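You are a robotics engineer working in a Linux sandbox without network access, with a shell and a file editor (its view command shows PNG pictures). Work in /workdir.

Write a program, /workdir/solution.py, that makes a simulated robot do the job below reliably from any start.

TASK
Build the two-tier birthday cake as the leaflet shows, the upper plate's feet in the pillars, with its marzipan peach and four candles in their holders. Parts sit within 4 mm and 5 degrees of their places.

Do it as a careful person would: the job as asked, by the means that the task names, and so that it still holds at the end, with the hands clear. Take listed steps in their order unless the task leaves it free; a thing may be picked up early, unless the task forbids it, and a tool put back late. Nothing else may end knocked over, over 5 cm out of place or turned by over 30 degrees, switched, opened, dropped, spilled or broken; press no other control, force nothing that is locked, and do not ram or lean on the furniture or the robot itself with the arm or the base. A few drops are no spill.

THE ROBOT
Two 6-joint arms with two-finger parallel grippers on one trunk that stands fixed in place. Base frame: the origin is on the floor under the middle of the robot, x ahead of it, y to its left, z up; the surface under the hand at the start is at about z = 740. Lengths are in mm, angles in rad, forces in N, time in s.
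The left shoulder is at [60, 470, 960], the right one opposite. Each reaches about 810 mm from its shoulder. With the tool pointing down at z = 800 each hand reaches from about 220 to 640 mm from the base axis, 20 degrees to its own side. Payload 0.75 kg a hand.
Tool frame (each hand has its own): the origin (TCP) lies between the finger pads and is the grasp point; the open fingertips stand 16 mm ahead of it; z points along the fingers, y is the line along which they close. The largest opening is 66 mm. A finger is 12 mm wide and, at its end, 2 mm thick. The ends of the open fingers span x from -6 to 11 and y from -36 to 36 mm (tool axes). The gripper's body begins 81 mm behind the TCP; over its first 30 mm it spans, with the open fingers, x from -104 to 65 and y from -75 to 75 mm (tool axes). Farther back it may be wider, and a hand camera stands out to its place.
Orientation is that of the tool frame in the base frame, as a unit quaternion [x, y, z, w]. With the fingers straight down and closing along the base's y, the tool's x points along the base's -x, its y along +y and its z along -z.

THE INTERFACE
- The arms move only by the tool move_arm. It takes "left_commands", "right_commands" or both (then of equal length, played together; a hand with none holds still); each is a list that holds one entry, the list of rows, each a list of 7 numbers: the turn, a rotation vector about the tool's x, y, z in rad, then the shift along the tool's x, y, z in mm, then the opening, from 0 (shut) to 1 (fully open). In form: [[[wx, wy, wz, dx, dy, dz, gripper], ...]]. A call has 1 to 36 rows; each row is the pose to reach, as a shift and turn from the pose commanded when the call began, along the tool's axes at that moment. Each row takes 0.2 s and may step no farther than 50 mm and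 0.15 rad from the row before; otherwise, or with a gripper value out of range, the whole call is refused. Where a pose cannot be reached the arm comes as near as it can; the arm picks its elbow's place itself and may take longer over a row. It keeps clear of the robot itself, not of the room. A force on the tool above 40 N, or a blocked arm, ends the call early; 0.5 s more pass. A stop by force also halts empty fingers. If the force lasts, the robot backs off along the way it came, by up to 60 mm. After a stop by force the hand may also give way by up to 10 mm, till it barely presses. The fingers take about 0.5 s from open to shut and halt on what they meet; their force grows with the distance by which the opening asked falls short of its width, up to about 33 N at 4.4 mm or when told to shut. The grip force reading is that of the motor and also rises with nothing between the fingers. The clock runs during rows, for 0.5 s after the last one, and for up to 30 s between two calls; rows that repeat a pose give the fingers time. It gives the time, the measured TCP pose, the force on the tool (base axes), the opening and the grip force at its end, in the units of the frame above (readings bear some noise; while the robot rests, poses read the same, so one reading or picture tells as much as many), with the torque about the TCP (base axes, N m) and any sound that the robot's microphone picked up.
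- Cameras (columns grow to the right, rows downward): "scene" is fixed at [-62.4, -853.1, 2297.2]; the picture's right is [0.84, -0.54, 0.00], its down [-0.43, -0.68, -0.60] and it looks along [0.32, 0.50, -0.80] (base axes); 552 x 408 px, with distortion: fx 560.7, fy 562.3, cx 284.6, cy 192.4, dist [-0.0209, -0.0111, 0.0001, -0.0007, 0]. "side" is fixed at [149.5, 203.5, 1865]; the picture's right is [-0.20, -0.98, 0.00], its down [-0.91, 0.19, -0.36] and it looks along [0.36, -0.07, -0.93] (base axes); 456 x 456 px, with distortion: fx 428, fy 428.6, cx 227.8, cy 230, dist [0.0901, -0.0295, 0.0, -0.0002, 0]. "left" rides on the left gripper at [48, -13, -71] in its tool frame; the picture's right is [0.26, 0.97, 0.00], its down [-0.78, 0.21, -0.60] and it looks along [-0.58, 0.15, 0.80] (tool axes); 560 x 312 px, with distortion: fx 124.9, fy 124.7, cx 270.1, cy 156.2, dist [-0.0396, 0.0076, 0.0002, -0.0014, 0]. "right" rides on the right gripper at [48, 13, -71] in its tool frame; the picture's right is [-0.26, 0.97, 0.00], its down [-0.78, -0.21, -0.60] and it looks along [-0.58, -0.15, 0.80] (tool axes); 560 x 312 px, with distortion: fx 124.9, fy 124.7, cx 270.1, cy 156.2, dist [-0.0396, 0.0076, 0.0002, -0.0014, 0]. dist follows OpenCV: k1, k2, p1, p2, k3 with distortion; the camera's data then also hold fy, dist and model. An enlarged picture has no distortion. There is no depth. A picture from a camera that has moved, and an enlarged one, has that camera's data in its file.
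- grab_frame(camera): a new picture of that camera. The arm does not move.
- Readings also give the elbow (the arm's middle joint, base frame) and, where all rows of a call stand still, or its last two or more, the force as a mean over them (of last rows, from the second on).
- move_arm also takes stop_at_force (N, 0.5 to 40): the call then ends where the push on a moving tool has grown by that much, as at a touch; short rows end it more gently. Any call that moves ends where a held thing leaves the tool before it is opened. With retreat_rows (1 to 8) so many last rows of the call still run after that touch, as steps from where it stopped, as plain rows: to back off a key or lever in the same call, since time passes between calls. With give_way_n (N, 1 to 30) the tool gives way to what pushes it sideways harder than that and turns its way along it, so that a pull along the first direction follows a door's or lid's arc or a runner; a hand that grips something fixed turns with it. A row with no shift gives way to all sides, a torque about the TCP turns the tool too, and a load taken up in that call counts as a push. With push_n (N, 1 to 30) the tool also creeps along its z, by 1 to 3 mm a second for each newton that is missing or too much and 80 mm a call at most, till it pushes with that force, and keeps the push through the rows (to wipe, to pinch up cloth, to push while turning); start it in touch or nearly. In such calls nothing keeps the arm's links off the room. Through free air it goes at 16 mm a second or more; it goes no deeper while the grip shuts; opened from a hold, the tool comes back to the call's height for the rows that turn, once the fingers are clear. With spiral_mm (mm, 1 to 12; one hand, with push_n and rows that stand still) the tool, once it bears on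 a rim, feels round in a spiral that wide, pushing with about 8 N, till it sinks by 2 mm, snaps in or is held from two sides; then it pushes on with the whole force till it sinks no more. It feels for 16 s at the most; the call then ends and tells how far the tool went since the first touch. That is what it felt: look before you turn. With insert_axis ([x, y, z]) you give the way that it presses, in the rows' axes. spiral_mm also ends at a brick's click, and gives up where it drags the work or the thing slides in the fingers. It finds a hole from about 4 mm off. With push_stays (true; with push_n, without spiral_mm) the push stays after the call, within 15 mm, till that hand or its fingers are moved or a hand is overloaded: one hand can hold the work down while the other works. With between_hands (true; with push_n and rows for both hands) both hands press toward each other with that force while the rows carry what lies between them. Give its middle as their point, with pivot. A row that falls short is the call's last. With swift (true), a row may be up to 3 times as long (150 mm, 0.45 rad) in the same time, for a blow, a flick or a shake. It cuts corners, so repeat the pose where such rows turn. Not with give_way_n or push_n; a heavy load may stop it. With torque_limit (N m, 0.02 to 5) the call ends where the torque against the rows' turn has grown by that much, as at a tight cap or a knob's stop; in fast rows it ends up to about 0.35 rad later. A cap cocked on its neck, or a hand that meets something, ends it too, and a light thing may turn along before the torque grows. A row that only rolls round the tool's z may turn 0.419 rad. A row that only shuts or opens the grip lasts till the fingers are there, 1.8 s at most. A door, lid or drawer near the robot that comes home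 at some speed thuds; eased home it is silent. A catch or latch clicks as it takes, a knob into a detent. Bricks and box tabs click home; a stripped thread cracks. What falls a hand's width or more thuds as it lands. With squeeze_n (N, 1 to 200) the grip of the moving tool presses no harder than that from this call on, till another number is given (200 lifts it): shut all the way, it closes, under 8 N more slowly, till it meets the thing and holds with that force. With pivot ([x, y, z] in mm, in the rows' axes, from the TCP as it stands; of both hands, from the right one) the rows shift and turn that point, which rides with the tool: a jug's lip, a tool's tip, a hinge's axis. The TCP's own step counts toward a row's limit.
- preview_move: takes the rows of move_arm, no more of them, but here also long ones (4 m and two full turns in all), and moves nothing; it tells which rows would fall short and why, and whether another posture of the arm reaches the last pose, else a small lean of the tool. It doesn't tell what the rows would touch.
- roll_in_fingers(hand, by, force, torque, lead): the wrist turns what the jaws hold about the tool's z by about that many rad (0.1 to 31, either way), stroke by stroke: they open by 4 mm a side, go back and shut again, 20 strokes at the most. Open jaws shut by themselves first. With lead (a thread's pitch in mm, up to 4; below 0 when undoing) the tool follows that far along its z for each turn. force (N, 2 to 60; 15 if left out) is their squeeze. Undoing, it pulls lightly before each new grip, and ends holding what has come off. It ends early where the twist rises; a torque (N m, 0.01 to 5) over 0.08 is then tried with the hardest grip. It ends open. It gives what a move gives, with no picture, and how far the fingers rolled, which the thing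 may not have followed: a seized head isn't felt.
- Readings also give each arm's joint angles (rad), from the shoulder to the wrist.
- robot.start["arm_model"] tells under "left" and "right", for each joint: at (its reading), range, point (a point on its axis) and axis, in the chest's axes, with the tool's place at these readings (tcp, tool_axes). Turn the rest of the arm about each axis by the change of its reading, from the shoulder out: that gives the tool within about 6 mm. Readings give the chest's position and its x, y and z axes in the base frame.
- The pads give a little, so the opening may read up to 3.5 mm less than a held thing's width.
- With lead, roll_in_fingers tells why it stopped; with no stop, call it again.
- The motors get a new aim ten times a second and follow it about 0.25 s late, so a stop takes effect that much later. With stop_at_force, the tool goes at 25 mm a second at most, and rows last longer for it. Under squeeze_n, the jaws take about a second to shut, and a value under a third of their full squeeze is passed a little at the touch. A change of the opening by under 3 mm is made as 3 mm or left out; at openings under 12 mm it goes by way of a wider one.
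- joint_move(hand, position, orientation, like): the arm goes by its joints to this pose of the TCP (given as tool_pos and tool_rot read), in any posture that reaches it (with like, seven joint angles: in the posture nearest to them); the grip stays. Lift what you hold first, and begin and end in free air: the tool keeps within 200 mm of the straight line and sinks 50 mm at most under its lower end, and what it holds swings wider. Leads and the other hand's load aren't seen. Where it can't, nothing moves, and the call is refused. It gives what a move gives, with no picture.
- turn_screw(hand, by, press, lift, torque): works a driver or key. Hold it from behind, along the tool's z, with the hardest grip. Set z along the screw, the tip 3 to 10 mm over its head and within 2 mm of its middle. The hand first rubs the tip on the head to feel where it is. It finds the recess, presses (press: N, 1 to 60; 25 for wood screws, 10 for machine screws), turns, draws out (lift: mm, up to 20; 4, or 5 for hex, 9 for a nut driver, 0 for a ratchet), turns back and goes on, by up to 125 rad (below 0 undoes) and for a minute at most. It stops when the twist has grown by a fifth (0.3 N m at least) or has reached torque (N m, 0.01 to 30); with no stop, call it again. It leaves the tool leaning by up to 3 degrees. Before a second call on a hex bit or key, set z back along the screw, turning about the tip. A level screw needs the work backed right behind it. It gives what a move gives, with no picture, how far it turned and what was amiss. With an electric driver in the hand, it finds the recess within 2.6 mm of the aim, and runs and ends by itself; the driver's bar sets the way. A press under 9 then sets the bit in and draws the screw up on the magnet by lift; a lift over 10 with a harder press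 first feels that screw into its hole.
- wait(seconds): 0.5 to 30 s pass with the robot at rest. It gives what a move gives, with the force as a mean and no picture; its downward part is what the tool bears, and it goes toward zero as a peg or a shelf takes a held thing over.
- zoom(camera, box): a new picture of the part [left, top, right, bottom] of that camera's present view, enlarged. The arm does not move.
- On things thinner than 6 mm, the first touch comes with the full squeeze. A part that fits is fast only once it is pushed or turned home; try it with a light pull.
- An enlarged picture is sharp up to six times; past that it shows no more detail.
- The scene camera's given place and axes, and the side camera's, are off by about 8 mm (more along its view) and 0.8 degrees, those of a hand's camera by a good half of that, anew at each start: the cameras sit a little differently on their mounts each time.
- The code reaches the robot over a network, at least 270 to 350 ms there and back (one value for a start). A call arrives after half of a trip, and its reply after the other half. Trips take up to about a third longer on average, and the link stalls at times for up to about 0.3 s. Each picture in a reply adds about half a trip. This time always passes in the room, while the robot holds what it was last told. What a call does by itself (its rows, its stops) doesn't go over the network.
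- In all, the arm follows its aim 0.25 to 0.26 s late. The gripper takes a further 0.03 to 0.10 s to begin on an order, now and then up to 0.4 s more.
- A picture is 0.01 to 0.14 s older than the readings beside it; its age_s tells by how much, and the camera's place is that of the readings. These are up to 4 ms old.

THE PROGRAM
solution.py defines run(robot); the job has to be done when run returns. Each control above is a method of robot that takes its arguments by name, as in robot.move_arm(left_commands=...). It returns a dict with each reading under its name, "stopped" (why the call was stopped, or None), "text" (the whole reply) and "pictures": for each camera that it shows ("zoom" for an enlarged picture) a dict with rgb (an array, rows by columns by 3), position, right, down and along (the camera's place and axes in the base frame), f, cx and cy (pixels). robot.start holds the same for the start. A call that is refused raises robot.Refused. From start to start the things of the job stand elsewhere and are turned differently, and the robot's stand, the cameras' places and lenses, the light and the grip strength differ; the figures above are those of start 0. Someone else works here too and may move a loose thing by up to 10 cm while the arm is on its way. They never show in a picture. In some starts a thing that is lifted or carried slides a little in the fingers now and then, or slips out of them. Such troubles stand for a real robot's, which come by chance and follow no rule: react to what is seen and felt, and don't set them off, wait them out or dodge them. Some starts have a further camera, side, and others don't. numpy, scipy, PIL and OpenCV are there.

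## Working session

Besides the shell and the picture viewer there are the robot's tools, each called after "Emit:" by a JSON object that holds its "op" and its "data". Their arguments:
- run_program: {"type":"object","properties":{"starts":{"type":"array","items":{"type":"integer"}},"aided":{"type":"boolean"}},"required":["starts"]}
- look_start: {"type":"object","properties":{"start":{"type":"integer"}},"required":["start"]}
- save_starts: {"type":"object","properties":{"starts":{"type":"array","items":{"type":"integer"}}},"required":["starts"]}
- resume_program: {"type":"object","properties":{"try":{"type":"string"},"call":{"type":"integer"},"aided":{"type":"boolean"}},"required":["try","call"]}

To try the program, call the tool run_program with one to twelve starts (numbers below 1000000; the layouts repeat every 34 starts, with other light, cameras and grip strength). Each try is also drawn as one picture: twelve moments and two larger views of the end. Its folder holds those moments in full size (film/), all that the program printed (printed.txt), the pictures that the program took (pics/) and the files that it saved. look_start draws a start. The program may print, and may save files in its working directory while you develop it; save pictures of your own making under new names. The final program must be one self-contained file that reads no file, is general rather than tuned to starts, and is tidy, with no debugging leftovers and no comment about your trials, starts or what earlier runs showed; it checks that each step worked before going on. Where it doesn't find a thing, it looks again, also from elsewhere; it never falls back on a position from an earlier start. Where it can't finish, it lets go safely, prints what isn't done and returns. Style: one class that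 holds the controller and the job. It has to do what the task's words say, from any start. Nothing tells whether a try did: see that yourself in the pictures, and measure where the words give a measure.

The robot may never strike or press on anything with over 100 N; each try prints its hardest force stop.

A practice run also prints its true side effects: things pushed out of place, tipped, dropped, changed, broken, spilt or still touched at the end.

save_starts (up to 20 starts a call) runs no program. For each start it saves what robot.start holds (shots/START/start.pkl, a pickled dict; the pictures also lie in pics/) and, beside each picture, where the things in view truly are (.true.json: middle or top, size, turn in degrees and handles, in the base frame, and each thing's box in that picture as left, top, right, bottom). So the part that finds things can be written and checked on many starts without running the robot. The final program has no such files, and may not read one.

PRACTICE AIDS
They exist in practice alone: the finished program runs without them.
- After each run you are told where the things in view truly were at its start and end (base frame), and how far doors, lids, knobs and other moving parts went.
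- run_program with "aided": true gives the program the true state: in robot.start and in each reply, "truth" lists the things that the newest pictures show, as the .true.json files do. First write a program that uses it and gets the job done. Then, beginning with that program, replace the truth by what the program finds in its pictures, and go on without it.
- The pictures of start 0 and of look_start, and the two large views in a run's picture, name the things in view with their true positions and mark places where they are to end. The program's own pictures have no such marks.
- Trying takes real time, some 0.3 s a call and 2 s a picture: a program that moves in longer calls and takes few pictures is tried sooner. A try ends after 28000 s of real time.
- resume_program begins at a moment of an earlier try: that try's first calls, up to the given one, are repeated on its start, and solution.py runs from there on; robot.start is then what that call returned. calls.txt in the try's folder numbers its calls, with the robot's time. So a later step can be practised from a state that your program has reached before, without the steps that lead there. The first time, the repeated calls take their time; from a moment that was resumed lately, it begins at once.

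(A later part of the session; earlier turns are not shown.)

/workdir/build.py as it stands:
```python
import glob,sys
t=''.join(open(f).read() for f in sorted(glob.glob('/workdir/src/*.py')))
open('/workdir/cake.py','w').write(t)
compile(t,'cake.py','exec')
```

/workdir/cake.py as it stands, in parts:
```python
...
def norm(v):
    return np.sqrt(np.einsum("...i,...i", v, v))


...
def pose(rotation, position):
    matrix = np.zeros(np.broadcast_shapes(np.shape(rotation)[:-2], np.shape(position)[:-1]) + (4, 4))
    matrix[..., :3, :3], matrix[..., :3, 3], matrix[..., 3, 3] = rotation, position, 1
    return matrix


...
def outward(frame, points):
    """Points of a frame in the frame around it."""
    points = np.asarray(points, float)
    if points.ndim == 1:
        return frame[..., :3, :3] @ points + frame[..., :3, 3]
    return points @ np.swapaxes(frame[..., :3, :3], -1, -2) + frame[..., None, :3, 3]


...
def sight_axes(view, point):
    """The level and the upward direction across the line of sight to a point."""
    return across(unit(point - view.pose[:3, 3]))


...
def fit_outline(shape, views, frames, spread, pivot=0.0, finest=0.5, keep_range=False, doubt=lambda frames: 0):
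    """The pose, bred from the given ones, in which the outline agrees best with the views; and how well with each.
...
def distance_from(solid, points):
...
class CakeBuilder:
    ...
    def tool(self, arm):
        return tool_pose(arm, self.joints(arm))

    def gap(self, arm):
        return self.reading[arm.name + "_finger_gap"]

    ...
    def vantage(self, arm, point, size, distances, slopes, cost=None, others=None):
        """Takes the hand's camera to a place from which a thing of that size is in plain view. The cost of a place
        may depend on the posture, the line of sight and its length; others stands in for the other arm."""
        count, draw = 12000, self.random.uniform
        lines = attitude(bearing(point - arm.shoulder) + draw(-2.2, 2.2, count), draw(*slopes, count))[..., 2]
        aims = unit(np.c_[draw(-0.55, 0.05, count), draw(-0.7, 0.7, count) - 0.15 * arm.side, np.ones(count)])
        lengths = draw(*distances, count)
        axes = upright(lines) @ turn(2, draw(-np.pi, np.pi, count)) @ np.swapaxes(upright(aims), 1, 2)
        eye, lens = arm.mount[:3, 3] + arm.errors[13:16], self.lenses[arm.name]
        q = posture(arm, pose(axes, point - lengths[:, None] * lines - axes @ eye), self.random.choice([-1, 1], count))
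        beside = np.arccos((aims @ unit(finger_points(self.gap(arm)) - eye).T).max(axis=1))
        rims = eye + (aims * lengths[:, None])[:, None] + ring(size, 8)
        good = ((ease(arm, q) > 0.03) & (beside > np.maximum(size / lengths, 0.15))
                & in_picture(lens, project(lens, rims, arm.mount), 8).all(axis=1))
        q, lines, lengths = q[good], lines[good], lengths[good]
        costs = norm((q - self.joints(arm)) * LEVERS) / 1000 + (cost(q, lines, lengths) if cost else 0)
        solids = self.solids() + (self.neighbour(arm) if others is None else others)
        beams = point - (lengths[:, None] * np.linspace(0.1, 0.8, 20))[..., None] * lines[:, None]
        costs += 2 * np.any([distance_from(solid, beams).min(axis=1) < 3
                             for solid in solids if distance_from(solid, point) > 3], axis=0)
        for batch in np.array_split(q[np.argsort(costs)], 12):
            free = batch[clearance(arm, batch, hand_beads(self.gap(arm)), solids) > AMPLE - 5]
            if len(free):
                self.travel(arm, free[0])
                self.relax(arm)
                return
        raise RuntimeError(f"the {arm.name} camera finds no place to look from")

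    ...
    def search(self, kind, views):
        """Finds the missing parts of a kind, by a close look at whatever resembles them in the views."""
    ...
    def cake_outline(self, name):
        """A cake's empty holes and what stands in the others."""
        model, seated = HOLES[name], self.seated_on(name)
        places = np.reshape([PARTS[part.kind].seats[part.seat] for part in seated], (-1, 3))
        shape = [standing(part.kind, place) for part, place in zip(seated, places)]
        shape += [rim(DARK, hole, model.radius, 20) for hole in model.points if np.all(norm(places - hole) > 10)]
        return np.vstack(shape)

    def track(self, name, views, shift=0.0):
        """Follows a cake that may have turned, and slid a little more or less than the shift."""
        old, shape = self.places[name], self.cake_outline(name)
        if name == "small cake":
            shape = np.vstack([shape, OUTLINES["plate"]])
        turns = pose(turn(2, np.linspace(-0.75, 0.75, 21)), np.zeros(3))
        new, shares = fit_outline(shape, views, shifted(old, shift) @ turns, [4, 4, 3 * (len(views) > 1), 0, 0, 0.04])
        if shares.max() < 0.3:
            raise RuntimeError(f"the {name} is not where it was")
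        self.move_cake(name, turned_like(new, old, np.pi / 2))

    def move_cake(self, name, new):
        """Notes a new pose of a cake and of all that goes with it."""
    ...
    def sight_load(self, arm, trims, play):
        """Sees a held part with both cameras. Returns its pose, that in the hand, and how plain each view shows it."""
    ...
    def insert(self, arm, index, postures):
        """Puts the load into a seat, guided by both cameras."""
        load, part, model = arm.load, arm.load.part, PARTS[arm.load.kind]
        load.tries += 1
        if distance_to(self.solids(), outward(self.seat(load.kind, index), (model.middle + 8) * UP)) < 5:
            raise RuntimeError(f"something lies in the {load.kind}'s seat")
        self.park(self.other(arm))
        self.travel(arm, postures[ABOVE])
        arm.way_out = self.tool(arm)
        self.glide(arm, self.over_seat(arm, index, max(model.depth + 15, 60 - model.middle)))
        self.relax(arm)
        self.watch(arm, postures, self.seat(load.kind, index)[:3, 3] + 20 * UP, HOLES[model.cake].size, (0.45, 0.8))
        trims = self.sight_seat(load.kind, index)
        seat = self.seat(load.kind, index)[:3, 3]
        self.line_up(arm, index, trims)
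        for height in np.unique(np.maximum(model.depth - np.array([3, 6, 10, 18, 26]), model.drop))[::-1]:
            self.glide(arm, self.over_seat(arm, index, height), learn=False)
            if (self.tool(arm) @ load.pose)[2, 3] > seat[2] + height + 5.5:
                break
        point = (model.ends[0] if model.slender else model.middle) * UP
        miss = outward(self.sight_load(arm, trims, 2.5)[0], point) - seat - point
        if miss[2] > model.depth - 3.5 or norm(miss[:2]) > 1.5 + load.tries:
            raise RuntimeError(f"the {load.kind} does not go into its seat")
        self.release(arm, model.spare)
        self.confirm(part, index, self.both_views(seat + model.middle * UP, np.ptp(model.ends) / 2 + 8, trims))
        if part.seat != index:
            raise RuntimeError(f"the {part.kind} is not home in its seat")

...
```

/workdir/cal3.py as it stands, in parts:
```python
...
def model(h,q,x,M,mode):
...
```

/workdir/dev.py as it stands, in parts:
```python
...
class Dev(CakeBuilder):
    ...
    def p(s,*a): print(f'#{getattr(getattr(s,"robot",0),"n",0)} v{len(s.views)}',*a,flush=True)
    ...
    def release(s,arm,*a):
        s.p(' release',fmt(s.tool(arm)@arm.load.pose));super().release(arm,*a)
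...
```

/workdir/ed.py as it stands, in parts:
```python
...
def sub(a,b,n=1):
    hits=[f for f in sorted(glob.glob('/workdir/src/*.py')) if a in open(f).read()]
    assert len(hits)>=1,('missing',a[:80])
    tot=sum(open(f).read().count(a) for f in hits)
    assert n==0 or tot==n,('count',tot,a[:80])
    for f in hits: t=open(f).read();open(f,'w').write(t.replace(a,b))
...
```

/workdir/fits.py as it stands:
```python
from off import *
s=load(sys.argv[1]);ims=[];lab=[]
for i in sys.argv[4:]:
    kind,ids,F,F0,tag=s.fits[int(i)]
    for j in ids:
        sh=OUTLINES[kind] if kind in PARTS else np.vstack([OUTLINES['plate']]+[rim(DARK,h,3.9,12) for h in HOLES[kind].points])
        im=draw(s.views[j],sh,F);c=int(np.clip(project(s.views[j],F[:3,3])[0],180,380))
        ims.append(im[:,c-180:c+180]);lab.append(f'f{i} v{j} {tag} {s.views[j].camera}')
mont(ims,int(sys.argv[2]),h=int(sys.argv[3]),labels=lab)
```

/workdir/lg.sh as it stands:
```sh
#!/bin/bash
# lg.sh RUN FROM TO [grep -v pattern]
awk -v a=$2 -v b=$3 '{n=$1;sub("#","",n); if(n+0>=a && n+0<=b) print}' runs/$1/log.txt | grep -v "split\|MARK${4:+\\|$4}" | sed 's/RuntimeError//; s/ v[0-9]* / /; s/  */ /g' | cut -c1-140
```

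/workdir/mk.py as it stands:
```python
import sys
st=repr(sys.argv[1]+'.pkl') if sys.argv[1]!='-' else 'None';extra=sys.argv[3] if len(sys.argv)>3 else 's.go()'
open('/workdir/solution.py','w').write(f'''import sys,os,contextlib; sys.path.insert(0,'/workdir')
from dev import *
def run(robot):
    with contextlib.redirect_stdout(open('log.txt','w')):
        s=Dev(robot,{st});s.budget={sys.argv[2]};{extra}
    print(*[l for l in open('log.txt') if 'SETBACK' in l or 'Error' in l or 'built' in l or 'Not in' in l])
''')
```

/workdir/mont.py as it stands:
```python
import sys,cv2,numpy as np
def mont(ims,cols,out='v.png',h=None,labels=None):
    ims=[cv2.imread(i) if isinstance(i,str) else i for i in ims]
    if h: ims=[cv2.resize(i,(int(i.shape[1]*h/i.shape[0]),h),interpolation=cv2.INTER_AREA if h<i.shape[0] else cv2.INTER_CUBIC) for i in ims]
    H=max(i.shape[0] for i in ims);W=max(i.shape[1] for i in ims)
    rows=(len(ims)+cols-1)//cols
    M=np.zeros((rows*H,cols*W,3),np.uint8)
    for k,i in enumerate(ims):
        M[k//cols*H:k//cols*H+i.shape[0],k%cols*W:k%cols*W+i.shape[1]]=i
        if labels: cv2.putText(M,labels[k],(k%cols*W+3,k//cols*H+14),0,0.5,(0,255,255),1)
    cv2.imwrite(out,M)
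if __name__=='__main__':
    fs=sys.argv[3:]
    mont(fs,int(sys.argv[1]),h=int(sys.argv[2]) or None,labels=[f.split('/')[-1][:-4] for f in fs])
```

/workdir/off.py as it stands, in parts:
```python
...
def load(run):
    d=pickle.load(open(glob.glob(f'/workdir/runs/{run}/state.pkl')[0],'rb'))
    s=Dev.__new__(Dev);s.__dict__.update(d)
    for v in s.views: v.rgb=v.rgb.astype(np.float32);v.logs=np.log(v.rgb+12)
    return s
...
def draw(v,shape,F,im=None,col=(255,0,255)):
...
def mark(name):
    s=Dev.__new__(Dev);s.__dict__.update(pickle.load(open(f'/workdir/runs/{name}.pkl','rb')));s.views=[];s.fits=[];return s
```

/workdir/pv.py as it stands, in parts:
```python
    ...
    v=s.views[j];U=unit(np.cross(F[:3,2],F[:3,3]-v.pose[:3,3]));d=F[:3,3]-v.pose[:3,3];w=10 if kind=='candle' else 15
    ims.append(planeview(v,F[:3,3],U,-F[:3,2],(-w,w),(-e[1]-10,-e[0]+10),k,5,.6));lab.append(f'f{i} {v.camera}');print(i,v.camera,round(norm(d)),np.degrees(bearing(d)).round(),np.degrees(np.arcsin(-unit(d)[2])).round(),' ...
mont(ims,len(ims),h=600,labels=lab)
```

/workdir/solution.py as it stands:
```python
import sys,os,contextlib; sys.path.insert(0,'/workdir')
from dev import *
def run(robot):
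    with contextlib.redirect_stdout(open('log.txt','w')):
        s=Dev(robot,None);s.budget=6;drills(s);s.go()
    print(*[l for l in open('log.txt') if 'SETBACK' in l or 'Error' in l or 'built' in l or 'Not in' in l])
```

View /workdir/v.png

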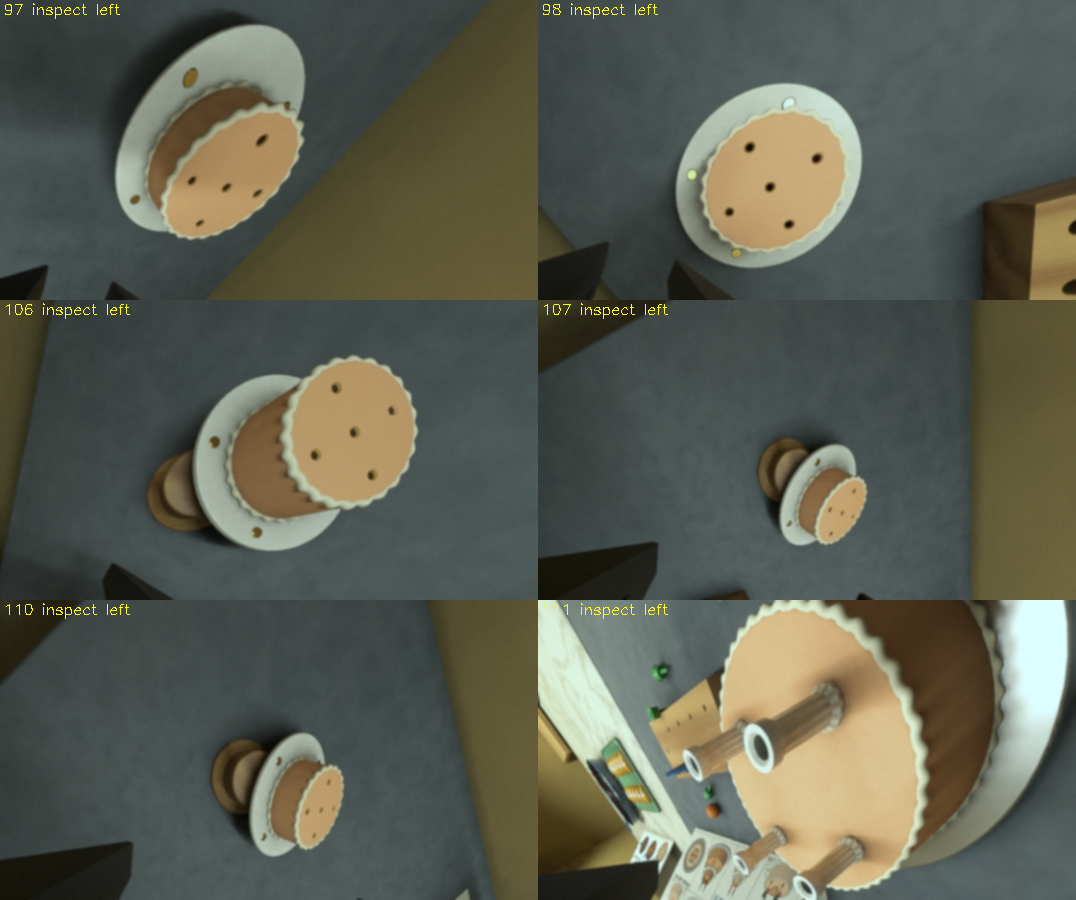

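```bash
cd /workdir; python3 - <<'E'
import re,glob,numpy as np
rows={}
for f in sorted(glob.glob('runs/04[3-6]_*/log.txt')):
    if '046_start61' in f: continue
    for l in open(f):
        m=re.search(r'track (\w+) cake \[.*?\] \[(.*?)\]',l)
        if m:
            sh=[float(x) for x in m[2].split()];rows.setdefault((m[1],len(sh)),[]).append((min(sh),np.mean(sh),max(sh),f[5:16],l.split()[0]))
for k,v in rows.items():
    print(k,len(v));
    for r in sorted(v,key=lambda r:r[1])[:6]: print('   ',r)
E
grep -h " plate \[" runs/04[4-6]_*/log.txt | sed 's/  */ /g' | cut -d' ' -f1,8- | cut -c1-130
```

```text
('large', 2) 62
    (0.35, np.float64(0.49), 0.63, '043_start54', '#542')
    (0.56, np.float64(0.575), 0.59, '044_start43', '#472')
    (0.57, np.float64(0.6), 0.63, '044_start49', '#490')
    (0.55, np.float64(0.6000000000000001), 0.65, '044_start55', '#502')
    (0.57, np.float64(0.605), 0.64, '043_start58', '#486')
    (0.59, np.float64(0.615), 0.64, '043_start63', '#570')
('small', 2) 82
    (0.43, np.float64(0.445), 0.46, '043_start63', '#1403')
    (0.44, np.float64(0.45499999999999996), 0.47, '044_start47', '#1531')
    (0.45, np.float64(0.455), 0.46, '044_start55', '#1419')
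    (0.45, np.float64(0.45999999999999996), 0.47, '045_start64', '#1429')
    (0.46, np.float64(0.46499999999999997), 0.47, '045_start59', '#1531')
    (0.45, np.float64(0.46499999999999997), 0.48, '046_start56', '#1443')
('large', 1) 56
    (0.28, np.float64(0.28), 0.28, '043_start54', '#533')
    (0.3, np.float64(0.3), 0.3, '043_start54', '#558')
    (0.45, np.float64(0.45), 0.45, '043_start58', '#560')
    (0.47, np.float64(0.47), 0.47, '043_start63', '#644')
    (0.52, np.float64(0.52), 0.52, '043_start62', '#575')
    (0.57, np.float64(0.57), 0.57, '045_start60', '#678')
#509 t0.0@0 in tool [ 2.02 -20.58 52.15] [ 1.19 -0.67 1.82 0. 0. -0.26] [0.25]
#550 t4.5@6 in tool [ 3.91 -25.72 31.99] [ 3.36 0.95 -1.87 -0.32 4.35 1.58] [0.52]
#557 t2.0@141 in tool [ 4.09 -27.35 31.4 ] [-1.51 1.56 -1.7 -1.54 -1.24 -0.42] [0.49]
#740 t0.0@-0 in tool [ 2.93 -21.34 53.83] [ 1.96 0.94 0.86 0. 0. -0.05] [0.33]
#782 t0.6@40 in tool [ 2.58 -21.36 32.47] [-0.32 -0.33 2.64 -0.37 0.44 -2.19] [0.56]
#787 t0.8@-126 in tool [ 2.72 -21.2 32.47] [-0.25 -0.53 0.16 0.78 -0.29 0.83] [0.51]
#529 t0.0@0 in tool [ -1.55 -21.76 50.61] [ 0.34 -1.49 1.14 0. 0. -1.63] [0.28]
#570 t7.3@-11 in tool [ 3.84 -24.92 33.92] [ 8.5 -0.23 -1.32 0.94 6.9 -0.07] [0.54]
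#575 t0.5@75 in tool [ 3.72 -25.38 33.47] [-0.06 0.09 -0.52 -0.26 0.39 0.16] [0.57]
#540 t0.0@-0 in tool [ 4.92 -19.17 52.12] [-0.01 -0.51 1.3 0. 0. 4.52] [0.23]
#580 t0.4@-31 in tool [ 4.92 -22.58 29.37] [-1.6 1.72 1.43 0.26 0.1 -3.58] [0.55]
#585 t0.8@157 in tool [ 5.41 -23.13 29.82] [-0.09 0.78 -0.56 -0.4 -0.7 -0.52] [0.48]
#549 t0.0@0 in tool [ 4.02 -21.45 51.46] [-0.79 1.32 0.16 0. 0. -0.78] [0.32]
#590 t0.7@51 in tool [ 2.36 -22.51 30.2 ] [-0.86 -0.38 1.48 -0.54 0.36 -0.58] [0.58]
#595 t0.9@-120 in tool [ 2.99 -22.71 30.3 ] [-0.48 -0.25 -0.2 1.02 -0.73 -0.72] [0.51]
#531 t0.0@0 in tool [ 2.67 -19.21 53.29] [0.42 0.08 1.2 0. 0. 1.05] [0.31]
#575 t0.8@13 in tool [ 3.17 -22.82 29.2 ] [-1.87 0.46 1.17 -0.36 0.75 -0.1 ] [0.54]
#580 t2.1@-126 in tool [ 4.43 -22.87 29.49] [-0.62 -0.13 -0.06 1.57 -1.22 -0.14] [0.5]
#550 t0.0@-0 in tool [ 4.86 19.53 52.06] [ 0. -0.2 1.1 0. 0. 0.59] [0.4]
#842 t0.0@0 in tool [ 1.63 -20.83 50.95] [-1.35 0.53 1. 0. 0. -1.87] [0.27]
#529 t0.0@-0 in tool [ 4.42 -19.2 46.47] [-4.91 -4.17 1.49 0. 0. 2.55] [0.33]
#713 t0.0@0 in tool [ 3.09 -21.96 50.62] [-0.67 -1.51 0.91 0. 0. 0.79] [0.34]
#751 t2.2@30 in tool [ 3.2 -22.7 29.64] [-0.28 0.98 1.27 -0.98 1.59 0.33] [0.54]
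#761 t1.4@-136 in tool [ 4.34 -23.63 30.12] [-0.17 0.15 -0.91 1.07 -0.97 0.28] [0.51]
#519 t0.0@-0 in tool [ 3.14 -17.21 52.73] [5.22 1.83 1.6 0. 0. 2.94] [0.31]
#547 t0.0@-0 in tool [ 3.87 -24.08 37.96] [-2.2 0.81 -0.24 0. 0. -0.34] [0.34]
#534 t0.0@-0 in tool [ 3.52 -22.19 52.05] [ 0.9 -0.92 0.89 0. 0. 1.06] [0.31]
#575 t2.7@90 in tool [ 2.7 -24.68 30.97] [-1.56 1.81 -0.73 -2.64 -0.21 -1.42] [0.5]
#579 t2.2@-175 in tool [ 3.44 -25.3 31.65] [-0.71 0.44 -0.62 0.31 -1.69 -0.05] [0.5]
#560 t0.0@0 in tool [ 2.69 21. 51.56] [-1.53 0.41 0.39 0. 0. -1.79] [0.46]
#605 t3.9@-12 in tool [ 0.37 23.83 31.86] [3.19 2.08 0.04 1.06 3.86 0.23] [0.48]
#611 t1.6@119 in tool [ 2.2 23.17 32.13] [ 0.16 -0.46 0.71 -1.45 -0.57 -1.46] [0.5]
#593 t0.0@0 in tool [-1.13 19.3 50.96] [ 0.72 0.28 0.66 0. 0. -0.01] [0.45]
#631 t0.7@-149 in tool [ 1.83 22.91 28.48] [ 0.15 3.08 1.07 0.59 -0.5 0.79] [0.57]
#636 t1.5@26 in tool [ 2.03 22.75 28.86] [ 0.9 0.07 0.15 -0.56 1.16 0.36] [0.6]
#653 t0.0@-0 in tool [ 2.6 -19.23 50.67] [-0.16 -1.19 1.2 0. 0. 0.38] [0.32]
#694 t0.4@-25 in tool [ 2.42 -22.94 29.54] [-1.51 -0.57 1.05 -0. 0.44 -0.69] [0.57]
#704 t1.2@-169 in tool [ 3.48 -23.55 29.82] [-0.52 0.66 -0.62 0.39 -1.11 -0.08] [0.54]
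#528 t0.0@0 in tool [ 3.88 -20.19 51.7 ] [-0.51 0.73 2.04 0. 0. 2.37] [0.32]
#571 t1.3@-110 in tool [ 4.21 -22.96 29.88] [-1.6 0.29 1.03 0.93 -0.36 -0.65] [0.53]
#576 t1.1@-137 in tool [ 4.98 -23.51 30.64] [ 0.35 0.15 -0.57 0.61 -0.56 -0.64] [0.51]
#529 t0.0@-0 in tool [ 3.28 -21.64 49.23] [-0.94 -0.41 1.41 0. 0. 0.24] [0.31]
#822 t15.9@-48 in tool [ 2.44 25.59 22.27] [ 8.15 -1.29 -3.52 9.87 12.77 -22.87] [0.25]
#836 t17.6@-64 in tool [19.18 15.43 30.24] [ -5.58 -28.22 7.04 15.94 7.2 1.4 ] [0.31]
#894 t16.6@-107 in tool [ 7.06 35.16 8.7 ] [ 5.03 -1.71 -29.37 19.44 0.21 -28.29] [0.31]
#542 t0.0@-0 in tool [ 2.05 19.73 52.8 ] [ 0.61 -0.41 -0.57 0. 0. -0.16] [0.38]
#586 t2.3@30 in tool [ 1.19 23.2 30.19] [-0.29 2.97 0.76 -1.09 1.78 -0.06] [0.47]
#591 t0.8@-79 in tool [ 0.99 23. 29.4 ] [-0.76 -0.16 0.17 0.37 0.03 2.05] [0.52]
```

```bash
cd /workdir; ./lg.sh 046_start46 1005 1100; echo; ./lg.sh 046_start56 285 345; echo;  ./lg.sh 046_start56 500 540; echo; ./lg.sh 046_start65 1270 1400 "confirm"
```

```text
#1005 f62 pick candle [521.9, -31.0, 786.3] t0.0@-0 [0.85] d [ 0.1 -0.2 0.3]
#1009 at [ 0.1 -0.1 1.1] 0.4
#1016 gap 4.4 30.8
#1016 INSERT candle 3 head -102 [556.15 174.32 921.28] [ 0.24 0.76 0.97 0.93 1.45 -1.65]
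#1034 seat slid [0.7 0. ] trims [ 0. 0.8 -1. ] [-0.5 -0.2 -0.6] [0.5 0.46]
#1039 f63 sight_load candle [556.9, 174.7, 982.3] t0.4@17 [0.42 0.43] d [-0. -0.2 -0.4]
#1045 at [-0.5 -0.8 0.5] 0.1
#1046 at [ 0.3 -0.3 -1.1] 0.2
#1048 at [ 0.5 -0.6 0.3] 0.3
#1051 f64 sight_load candle [558.1, 174.1, 968.8] t0.8@17 [0.5 0.39] d [0.2 0.1 4.9]
#1051 SETBACK ('the candle does not go into its seat') ['fill', 'insert']
#1072 track small cake [ 0.03 -0.29 1.33 -0.16] [0.52 0.49]
#1072 f65 confirm holder [557.6, 174.2, 926.9] t0.0@0 [0.47 0.53] d [ 0.7 0.3 -0.2]
#1072 f66 confirm holder [494.3, 173.8, 927.0] t0.0@0 [0.59 0.59] d [-0.5 0.2 -0.1]
#1072 f67 confirm holder [525.0, 204.9, 927.4] t0.0@0 [0.5 0.45] d [-0.7 0.1 0.3]
#1072 f68 confirm holder [525.5, 142.9, 927.2] t0.0@0 [0.57 0.6 ] d [-0.5 0.1 0.1]
#1072 f69 confirm peach [525.6, 173.4, 932.6] t0.0@0 [0.65 0.63] d [-0.2 -0.4 -0.5]
#1072 INSERT candle 3 head -100 [556.84 173.96 922.6 ] [ 0.25 0.73 1.01 0.93 1.41 -1.64]
#1093 seat slid [0.6 0.2] trims [-0. 0.2 -0.3] [-0. -0. -0.1] [0.46 0.42]
#1098 f70 sight_load candle [557.9, 174.1, 991.1] t0.2@101 [0.44 0.45] d [-0.2 0.2 1.2]

#286 f15 confirm pillar [575.0, 22.5, 849.4] t0.4@-90 [0.64 0.72] d [-0.2 -0.4 -0.6]
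#286 PICK pillar left [518.0, 240.3, 838.0] t0.0@0 worth 4.59 w16.0 slope 25 inpart 25 head -83 camup False
#294 f16 pick pillar [517.2, 240.5, 838.6] t0.0@0 [0.6] d [-0.8 0.2 0.6]
#298 at [-0.3 0.1 -0.8] 0.3
#304 gap 16.6 33.4
#304 INSERT pillar 0 head 12 [577.02 107.76 822. ] [ 0.89 0.8 1.29 -1.44 0.99 1.86]
#317 seat slid [-1.7 -6.2] trims [0. 0. 0.] [0.1 1.4 2.2] [0.23 0.44]
#322 f17 sight_load pillar [574.2, 102.5, 928.9] t1.7@-58 [0.62 0.59] d [0.3 1.1 0.2]
#327 f18 sight_load pillar [575.3, 101.3, 929.1] t0.4@29 [0.64 0.6 ] d [ 0.1 -0.1 -0.8]
#334 at [ 0.3 -0.5 1.5] 0.5
#335 at [ 0.7 -1.2 3.9] 0.7
#336 at [ 1.4 -1.4 4.8] 0.7
#338 at [ 1.6 -1.3 9.1] 1.0
#341 f19 sight_load pillar [577.2, 99.5, 906.5] t7.0@22 [0.7 0.62] d [ 0.3 -0.2 2.3]
#341 SETBACK ('the pillar does not go into its seat') ['fill', 'insert']

#510 seat slid [-1.9 -2.9] trims [-1. -0.3 -0.9] [0.1 0.7 1.2] [0.52 0.5 ]
#515 f31 sight_load pillar [487.3, 107.5, 927.0] t1.7@-69 [0.6 0.75] d [-0.8 0.3 -1. ]
#520 f32 sight_load pillar [489.5, 105.9, 930.5] t0.1@45 [0.65 0.79] d [ 0. -0.1 -0.4]
#527 at [ 0.2 -0.3 1.8] 0.2
#528 at [ 1. -0.6 3.8] 0.7
#529 at [2.4 1.7 2.6] 0.7
#530 at [1.9 2.4 0.7] 0.8
#531 at [1.4 2. 1.8] 0.5
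#534 f33 sight_load pillar [490.5, 108.8, 888.0] t1.4@-118 [0.62 0.48] d [-0.5 -0. -1.3]
#534 SETBACK ('the pillar does not go into its seat') ['fill', 'insert']

#1270 gap 4.3 33.0
#1270 INSERT candle 1 head -102 [537.71 161.11 921.03] [ 0.2 0.82 1.19 1.48 1.59 -1.98]
#1286 seat slid [-0.1 0.3] trims [-0.1 0.3 -0.9] [1. 0.2 1. ] [0.33 0.4 ]
#1291 f83 sight_load candle [536.5, 159.7, 980.7] t0.5@-36 [0.57 0.46] d [ 0.2 -0.9 -6.6]
#1296 f84 sight_load candle [537.2, 160.8, 986.5] t0.6@-86 [0.6 0.47] d [ 0.1 -0.1 -1.1]
#1303 at [0.2 0.3 1.3] 0.3
#1304 at [ 0. 0.3 -0.2] 0.0
#1305 at [ 0.1 0.2 -0.7] 0.2
#1308 f85 sight_load candle [537.5, 161.2, 969.6] t1.3@-29 [0.71 0.58] d [0.2 0. 7.4]
#1308 SETBACK ('the candle does not go into its seat') ['fill', 'insert']
#1326 track small cake [-0.67 0.17 -0.05 0.41] [0.53 0.43]
#1326 INSERT candle 1 head -100 [536.68 161.54 920.98] [ 0.19 0.78 1.26 1.5 1.56 -2.01]
#1346 seat slid [ 1.5 -0.3] trims [-0. 0.2 -0.5] [0.2 0. 0.2] [0.37 0.43]
#1351 f91 sight_load candle [537.9, 161.7, 987.2] t1.1@86 [0.66 0.57] d [ 0.1 0.7 -0.5]
#1356 at [-1.1 0.1 1.2] 0.4
#1357 at [0.7 0. 0.5] 0.4
#1359 at [ 0.2 0.1 -1.5] 0.4
#1362 f92 sight_load candle [538.2, 160.8, 969.2] t0.9@-40 [0.87 0.7 ] d [ 0.1 -0.1 7.7]
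#1362 SETBACK ('the candle does not go into its seat') ['fill', 'insert']
#1383 track small cake [-0.78 0.87 0.66 -0.32] [0.52 0.48]
#1383 INSERT candle 1 head -100 [537.55 162.07 921.64] [ 0.19 0.77 1.25 1.48 1.55 -2. ]
```

```bash
cd /workdir; ./lg.sh 046_start65 1384 1440 ; python3 fits.py 046_start65 4 312 83 85 91 92
```

```text
#1403 seat slid [ 0.3 -1. ] trims [-0. 0. -0.] [0.3 0.1 0.4] [0.36 0.45]
#1408 f98 sight_load candle [537.3, 160.2, 986.5] t0.5@-55 [0.67 0.58] d [ 0. -0.3 0.3]
#1413 at [-0.3 0.1 -0.7] 0.2
#1414 at [ 0. -0.1 -1.8] 0.5
#1415 at [ 0.3 -0.2 -1.6] 0.3
#1418 f99 sight_load candle [537.7, 160.5, 968.5] t1.2@-16 [0.83 0.68] d [ 0.1 -0.1 6.2]
#1418 release [537.4, 160.8, 922.2] t0.7@-2
#1427 f100 confirm candle [537.5, 160.7, 961.9] t0.3@-139 [0.78 0.78] d [-0.4 -0.3 0.2]
#1427 PICK candle right [485.9, -213.8, 786.0] t0.0@0 worth 4.41 w6.0 slope 15 inpart 15 head 82 camup False
#1438 f101 pick candle [486.6, -214.1, 787.2] t0.0@0 [0.93] d [ 0.7 -0.3 1.2]
```

View /workdir/v.png

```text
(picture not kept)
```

```bash
cd /workdir; ./lg.sh 046_start56 236 286; ./lg.sh 046_start56 342 509 "confirm\|at \[\|gap\|pick"; ./lg.sh 046_start56 535 620 "at \[\|gap\|pick"; grep -n "seat slid" runs/046_start56/log.txt | head -7 | cut -c1-20
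```

```text
#236 f12 pick pillar [522.7, 290.1, 837.9] t0.0@0 [0.56] d [ 0.1 -0. -0.1]
#240 at [-0.7 0.1 0.3] 0.3
#247 gap 15.1 33.1
#247 INSERT pillar 3 head -72 [574.67 22.72 822. ] [ 0.54 0.82 1.24 1.42 0.67 -1.87]
#259 seat slid [0.6 0.2] trims [0. 0. 0.] [-0.1 -0.1 -0.2] [0. 0.68]
#264 f13 sight_load pillar [574.5, 22.7, 928.8] t1.4@-63 [0.77 0.69] d [ 0.4 0.1 -0.1]
#269 at [-0.4 0.3 0.2] 0.0
#271 at [ 0.1 -0. 1. ] 0.2
#273 at [-0.1 0. 0. ] 0.2
#274 at [-0.1 0. 1.1] 0.2
#275 at [0.1 0.1 1.2] 0.3
#278 f14 sight_load pillar [575.1, 22.6, 886.9] t0.8@-121 [0.72 0.63] d [-0. -0.9 -1.3]
#278 release [575.6, 23.7, 859.9] t0.3@-147
#286 f15 confirm pillar [575.0, 22.5, 849.4] t0.4@-90 [0.64 0.72] d [-0.2 -0.4 -0.6]
#286 PICK pillar left [518.0, 240.3, 838.0] t0.0@0 worth 4.59 w16.0 slope 25 inpart 25 head -83 camup False
#358 track large cake [ 1.16 5.96 0. -0.04] [0.82 0.81]
#358 INSERT pillar 0 head -67 [576.54 107.53 822. ] [ 0.41 0.68 1.54 1.61 0.71 -2.1 ]
#375 seat slid [-0.4 -0.2] trims [0. 0. 0.] [0.1 0.1 0.1] [0.23 0.87]
#380 f21 sight_load pillar [575.3, 107.8, 931.1] t8.4@-55 [0.84 0.65] d [-0.5 0.4 2.2]
#385 f22 sight_load pillar [575.4, 107.3, 927.8] t0.4@-141 [0.7 0.69] d [-0.1 -0. -0.6]
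#401 f23 sight_load pillar [576.7, 107.6, 888.7] t0.6@-115 [0.67 0.66] d [-0.1 -0.4 -1.1]
#401 release [577.0, 107.9, 860.9] t0.3@179
#409 PICK pillar left [567.8, 235.7, 838.0] t0.0@0 worth 4.59 w16.0 slope 25 inpart 25 head -5 camup False
#433 INSERT pillar 2 head -102 [489.45 24.34 822. ] [ 0.52 0.85 1.2 1.22 1.15 -1.96]
#447 seat slid [0.1 0. ] trims [0. 0. 0.] [-0. -0. -0.] [0.22 0.72]
#452 f26 sight_load pillar [490.4, 24.5, 927.8] t0.9@-90 [0.71 0.68] d [ 0.5 0.2 -0.6]
#457 f27 sight_load pillar [489.7, 23.7, 929.5] t0.5@171 [0.72 0.65] d [-0.2 -0.3 0. ]
#471 f28 sight_load pillar [489.8, 24.0, 887.9] t0.6@-80 [0.75 0.7 ] d [ 0.1 -0.3 -0.7]
#471 release [490.0, 24.4, 859.9] t0.2@56
#478 PICK pillar left [572.4, 285.5, 838.0] t0.0@0 worth 4.59 w16.0 slope 25 inpart 25 head -83 camup False
#497 INSERT pillar 1 head 12 [491.41 109.18 822. ] [ 1.03 0.66 1.58 -1.46 1.08 2.05]
#552 track large cake [2.2 3.46 0. 0.13] [0.6 0.7]
#552 f34 confirm pillar [489.5, 24.9, 850.5] t0.0@0 [0.61 0.7 ] d [-0.5 0. 0.5]
#552 f35 confirm pillar [576.5, 108.2, 849.6] t0.0@0 [0.69 0.66] d [ 0. 0.1 -0.4]
#552 f36 confirm pillar [575.2, 23.5, 849.5] t0.0@0 [0.66 0.56] d [ 0.4 0.3 -0.5]
#552 INSERT pillar 1 head 28 [491.63 109.68 822. ] [ 1.04 0.8 1.28 -1.27 1.36 2.01]
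#571 seat slid [ 0.7 -1.5] trims [-0.2 0. -0.1] [ 0.3 -0.7 -0.8] [0.41 0.67]
#576 f37 sight_load pillar [492.3, 109.2, 926.4] t0.7@-110 [0.7 0.68] d [ 0.1 0.2 -2. ]
#581 f38 sight_load pillar [492.5, 107.4, 931.3] t0.6@169 [0.68 0.65] d [-0.1 0.3 0.9]
#595 f39 sight_load pillar [492.0, 108.8, 888.2] t1.0@-60 [0.72 0.57] d [-0.3 -0.5 0.7]
#595 release [492.7, 109.4, 859.0] t0.3@-100
#602 f40 confirm pillar [491.7, 109.3, 850.9] t0.7@-21 [0.65 0.69] d [-0.6 1.1 0.9]
#614 track large cake [-0.72 1.18 0. -0.18] [0.69 0.65]
#614 f41 confirm pillar [492.1, 108.9, 850.0] t0.0@0 [0.64 0.66] d [ 0.4 -0.6 -0. ]
#614 f42 confirm pillar [490.1, 25.2, 850.1] t0.0@0 [0.6 0.69] d [0.2 0.5 0.1]
#614 f43 confirm pillar [576.5, 107.4, 849.6] t0.0@0 [0.74 0.63] d [-0. -0.2 -0.4]
#614 f44 confirm pillar [574.5, 23.3, 849.5] t0.0@0 [0.74 0.67] d [-0.2 0.5 -0.5]
22:#259 v56  seat sl
38:#317 v65  seat sl
51:#375 v75  seat sl
68:#447 v86  seat sl
85:#510 v97  seat sl
101:#571 v107  seat 
157:#821 v131  seat 
```

```bash
cd /workdir; cat > t7.py <<'E'
from off import *
s=load('046_start56');ims=[];lab=[]
for m,ids,idx in (('m286',(63,64),0),('m478',(95,96),1)):
    t=mark('046_start56/'+m);cake=t.places['large cake'];shape=t.cake_outline('large cake');place=FEET[idx]
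    shape=np.repeat(shape, np.where(norm((shape[:, :3] - place)[:, :2]) < 10, 2, 1), axis=0)
    for i in ids:
        v=s.views[i];F,sh=fit_outline(shape,[v],cake,[3,3,2,0,0,0.015]);seat=outward(cake,place)
        print(i,v.camera,sh,outward(F,place)-seat,sight_axes(v,seat)@(outward(F,place)-seat),'eye',v.pose[:3,3]-seat,v.joints)
        ims.append(draw(v,shape,cake,draw(v,shape,F),(0,255,0)));lab.append(f'{i} {v.camera}')
mont(ims,2,h=380,labels=lab)
for a in s.arms.values(): print(a.errors*np.r_[[57]*8,1,1,1,57,57,1,1,1,57,57,57])
E
python3 t7.py
```

```text
63 left [0.23] [20.5   9.92 -0.2 ] [ 3.16 16.67] eye [-85.17 -27.42  99.95] [ 0.89  0.73  1.27 -1.37  1.01  1.76]
64 right [0.4] [-0.56  0.07 -0.71] [ 0.56 -0.56] eye [  -3.3  -246.07  155.37] [0.47 0.7  1.43 1.74 0.42 1.18]
95 left [0.52] [ 0.47 -2.04 -0.65] [-2.08 -0.59] eye [-84.28 -28.22  99.34] [ 1.03  0.58  1.56 -1.4   1.1   1.95]
96 right [0.5] [-2.13 -8.14  1.53] [ 1.97 -2.88] eye [  -3.72 -191.08  114.05] [ 0.65  0.66  1.64 -1.18 -0.46 -1.86]
[-0.03 -0.31  0.04  3.82 -1.59  2.92 -0.03 -0.19  6.49 -0.66 -1.66 -0.1   0.04 -0.93  3.63  3.32  0.11 -0.15 -0.04]
[ 0.51 -0.12  0.15 -5.46  0.19 -1.52  0.12  0.05 -6.49  0.66 -1.42 -0.3  -0.23  2.74 -0.77 -4.6  -0.01  0.3  -0.01]
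```

View /workdir/v.png

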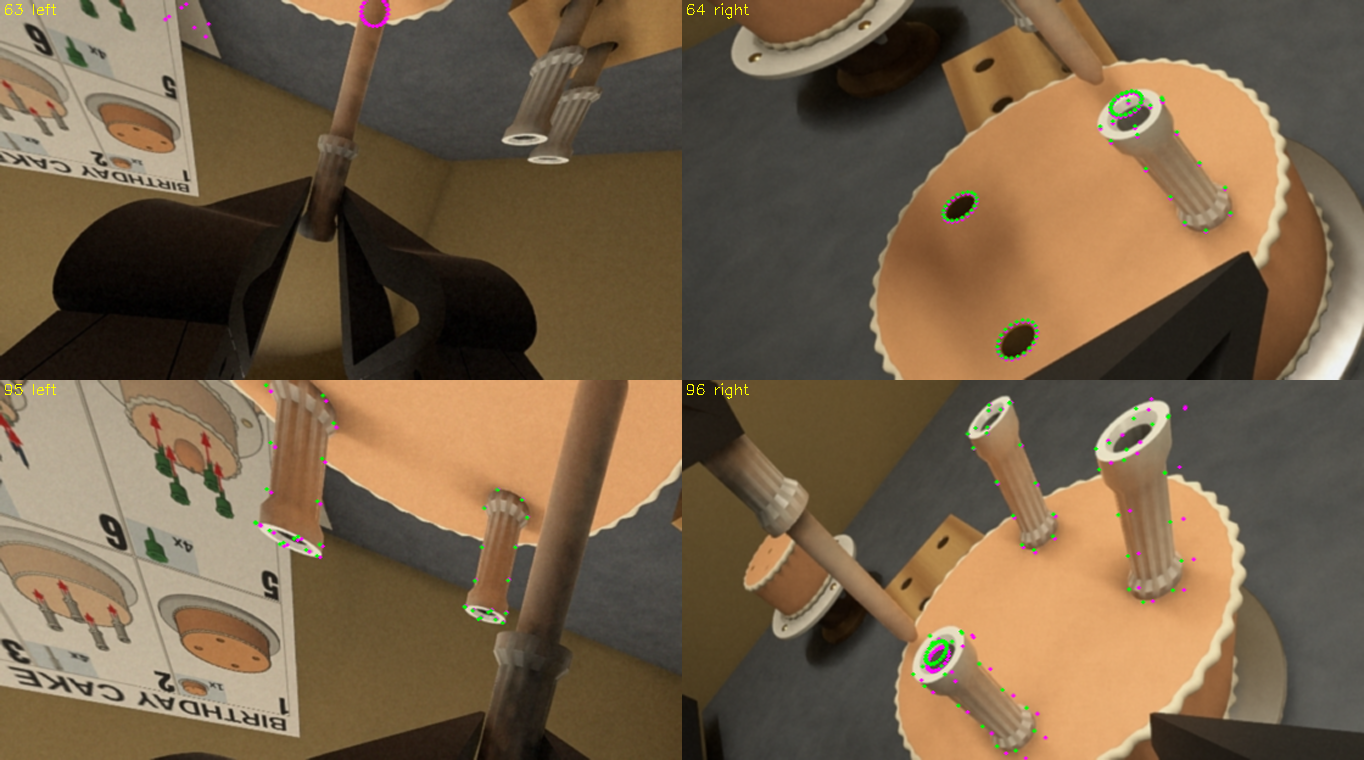

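```bash
cd /workdir; cp -r src src_046; cat ed.py; python3 - <<'E'
from ed import *
sub('''        costs += 2 * np.any([distance_from(solid, beams).min(axis=1) < 3
                             for solid in solids if distance_from(solid, point) > 3], axis=0)
''','''        apart = np.array([distance_from(solid, point) for solid in solids])
        passing = np.array([distance_from(solid, beams).min(axis=1) for solid in solids])[apart > 3]
        costs += 2 * (passing.min(axis=0) < 3) - 1.5 * (passing.T / apart[apart > 3].clip(0, 22)).min(axis=1).clip(0, 1)
''')
sub('''        miss = outward(self.sight_load(arm, trims, 2.5)[0], point) - seat - point
        if miss[2] > model.depth - 3.5 or norm(miss[:2]) > 1.5 + load.tries:
''','''        seen, felt = (outward(frame, point) - seat - point
                      for frame in (self.sight_load(arm, trims, 2.5)[0], self.tool(arm) @ load.pose))
        if (felt if model.slender else seen)[2] > model.depth - 3.5 or norm(seen[:2]) > 1.5 + load.tries:
''')
sub('''        if shares.max() < 0.3:
            raise RuntimeError(f"the {name} is not where it was")
        self.move_cake(name, turned''','''        if shares.mean() < 0.3:
            raise RuntimeError(f"the {name} is not where it was")
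        self.move_cake(name, turned''')
E
python3 build.py
cat >> dev.py <<'E'
def true(s,name='small cake'):
    r=s.robot.r.grab_frame(camera='scene');t=r['truth'];t=t if isinstance(t,list) else list(t.values())
    s.p('TRUE',[x for x in t if name in str(x)[:60]] or str(t)[:300])
def watch_steps(s):
    for n in ('step','grip'):
        def w(*a,n=n,**k): getattr(CakeBuilder,n)(s,*a,**k);s.p(n,s.tool(a[0])[:3,3],s.gap(a[0]));true(s)
        setattr(Dev,n,lambda self,*a,w=w,**k:w(*a,**k))
E
python3 mk.py 046_start61/m568 1 "s.back_off();watch_steps(s);s.go(lambda:s.return_plate(s.L))"; ls shots/0/pics | head; head -c 600 shots/0/pics/*scene*.true.json
```

```text
import glob
def sub(a,b,n=1):
    hits=[f for f in sorted(glob.glob('/workdir/src/*.py')) if a in open(f).read()]
    assert len(hits)>=1,('missing',a[:80])
    tot=sum(open(f).read().count(a) for f in hits)
    assert n==0 or tot==n,('count',tot,a[:80])
    for f in hits: t=open(f).read();open(f,'w').write(t.replace(a,b))
def between(a,z,b):
    f=[f for f in sorted(glob.glob('/workdir/src/*.py')) if a in open(f).read()];assert len(f)==1,(a,f)
    t=open(f[0]).read();i=t.index(a);j=t.index(z,i+len(a)) if z else len(t);open(f[0],'w').write(t[:i]+b+t[j:])
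000_left.json
000_left.png
000_left.true.json
000_right.json
000_right.png
000_right.true.json
000_scene.json
000_scene.png
000_scene.true.json
000_side.json
{"time_s": 0.0, "things": [{"name": "cake pillar", "centre": [474.0, 350.0, 803.0], "size": [21.0, 21.0, 114.0], "yaw": -91.0, "tilt": 0, "foot_top_z": [746.0, 860.0], "box": [227, 134, 233, 153]}, {"name": "cake pillar", "centre": [473.0, 300.0, 803.0], "size": [21.0, 21.0, 114.0], "yaw": -91.0, "tilt": 0, "foot_top_z": [746.0, 860.0], "box": [233, 143, 240, 162]}, {"name": "cake pillar", "centre": [524.0, 349.0, 803.0], "size": [21.0, 21.0, 114.0], "yaw": -91.0, "tilt": 0, "foot_top_z": [746.0, 860.0], "box": [239, 128, 245, 147]}, {"name": "cake pillar", "centre": [523.0, 299.0, 803.0], "si
```

Emit:
{"op": "resume_program", "data": {"try": "046_start61", "call": 568, "aided": true}}

```text
start 61: the program ran to its end; ended at 790 s after 58 calls; force stops 0; side effects: pc upper is still touched; picture: runs/047_start61/film.png
truly, at the start (base frame, mm): cake pillar middle [406.0, 277.0, 803.0], turned -109.0 degrees; cake pillar middle [390.0, 230.0, 803.0], turned -109.0 degrees; cake pillar middle [453.0, 261.0, 803.0], turned -109.0 degrees; cake pillar middle [437.0, 213.0, 803.0], turned -109.0 degrees; small cake middle [618.0, 416.0, 804.0], turned -96.0 degrees; candle holder middle [389.0, -102.0, 748.0], turned -60.0 degrees; candle holder middle [560.0, -296.0, 748.0], turned 35.0 degrees; birthday candle middle [509.0, -208.0, 776.0], turned -90.0 degrees; candle holder middle [436.0, -302.0, 763.0], turned -5.0 degrees; birthday candle middle [509.0, -253.0, 776.0], turned -90.0 degrees; candle holder middle [403.0, -268.0, 748.0], turned -8.0 degrees; birthday candle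 middle [509.0, -298.0, 776.0], turned -90.0 degrees; marzipan peach middle [599.0, -319.0, 749.0], turned 130.0 degrees; pillar block middle [421.0, 245.0, 760.0], turned -109.0 degrees; large cake middle [529.0, 30.0, 781.0], turned -90.0 degrees; candle block middle [484.0, -250.0, 753.0], turned -90.0 degrees
truly, at the end (base frame, mm): cake pillar middle [486.0, 72.0, 815.0], turned 122.0 degrees; cake pillar middle [571.0, -12.0, 815.0], turned 145.0 degrees; cake pillar middle [487.0, -12.0, 815.0], turned 101.0 degrees; cake pillar middle [571.0, 72.0, 815.0], turned -178.0 degrees; small cake middle [539.0, 430.0, 811.0], turned -92.0 degrees; candle holder middle [389.0, -102.0, 748.0], turned -60.0 degrees; birthday candle middle [509.0, -163.0, 776.0], turned -90.0 degrees; candle holder middle [560.0, -296.0, 748.0], turned 35.0 degrees; birthday candle middle [509.0, -208.0, 776.0], turned -90.0 degrees; candle holder middle [436.0, -302.0, 763.0], turned -5.0 degrees; birthday candle middle [509.0, -253.0, 776.0], turned -90.0 degrees; candle holder middle [403.0, -268.0, 748.0], turned -8.0 degrees; birthday candle middle [509.0, -298.0, 776.0], turned -90.0 degrees; marzipan peach middle [599.0, -319.0, 749.0], turned 130.0 degrees; wooden riser middle [621.0, 415.0, 763.0], turned -96.0 degrees; pillar block middle [420.0, 247.0, 760.0], turned -109.0 degrees
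```

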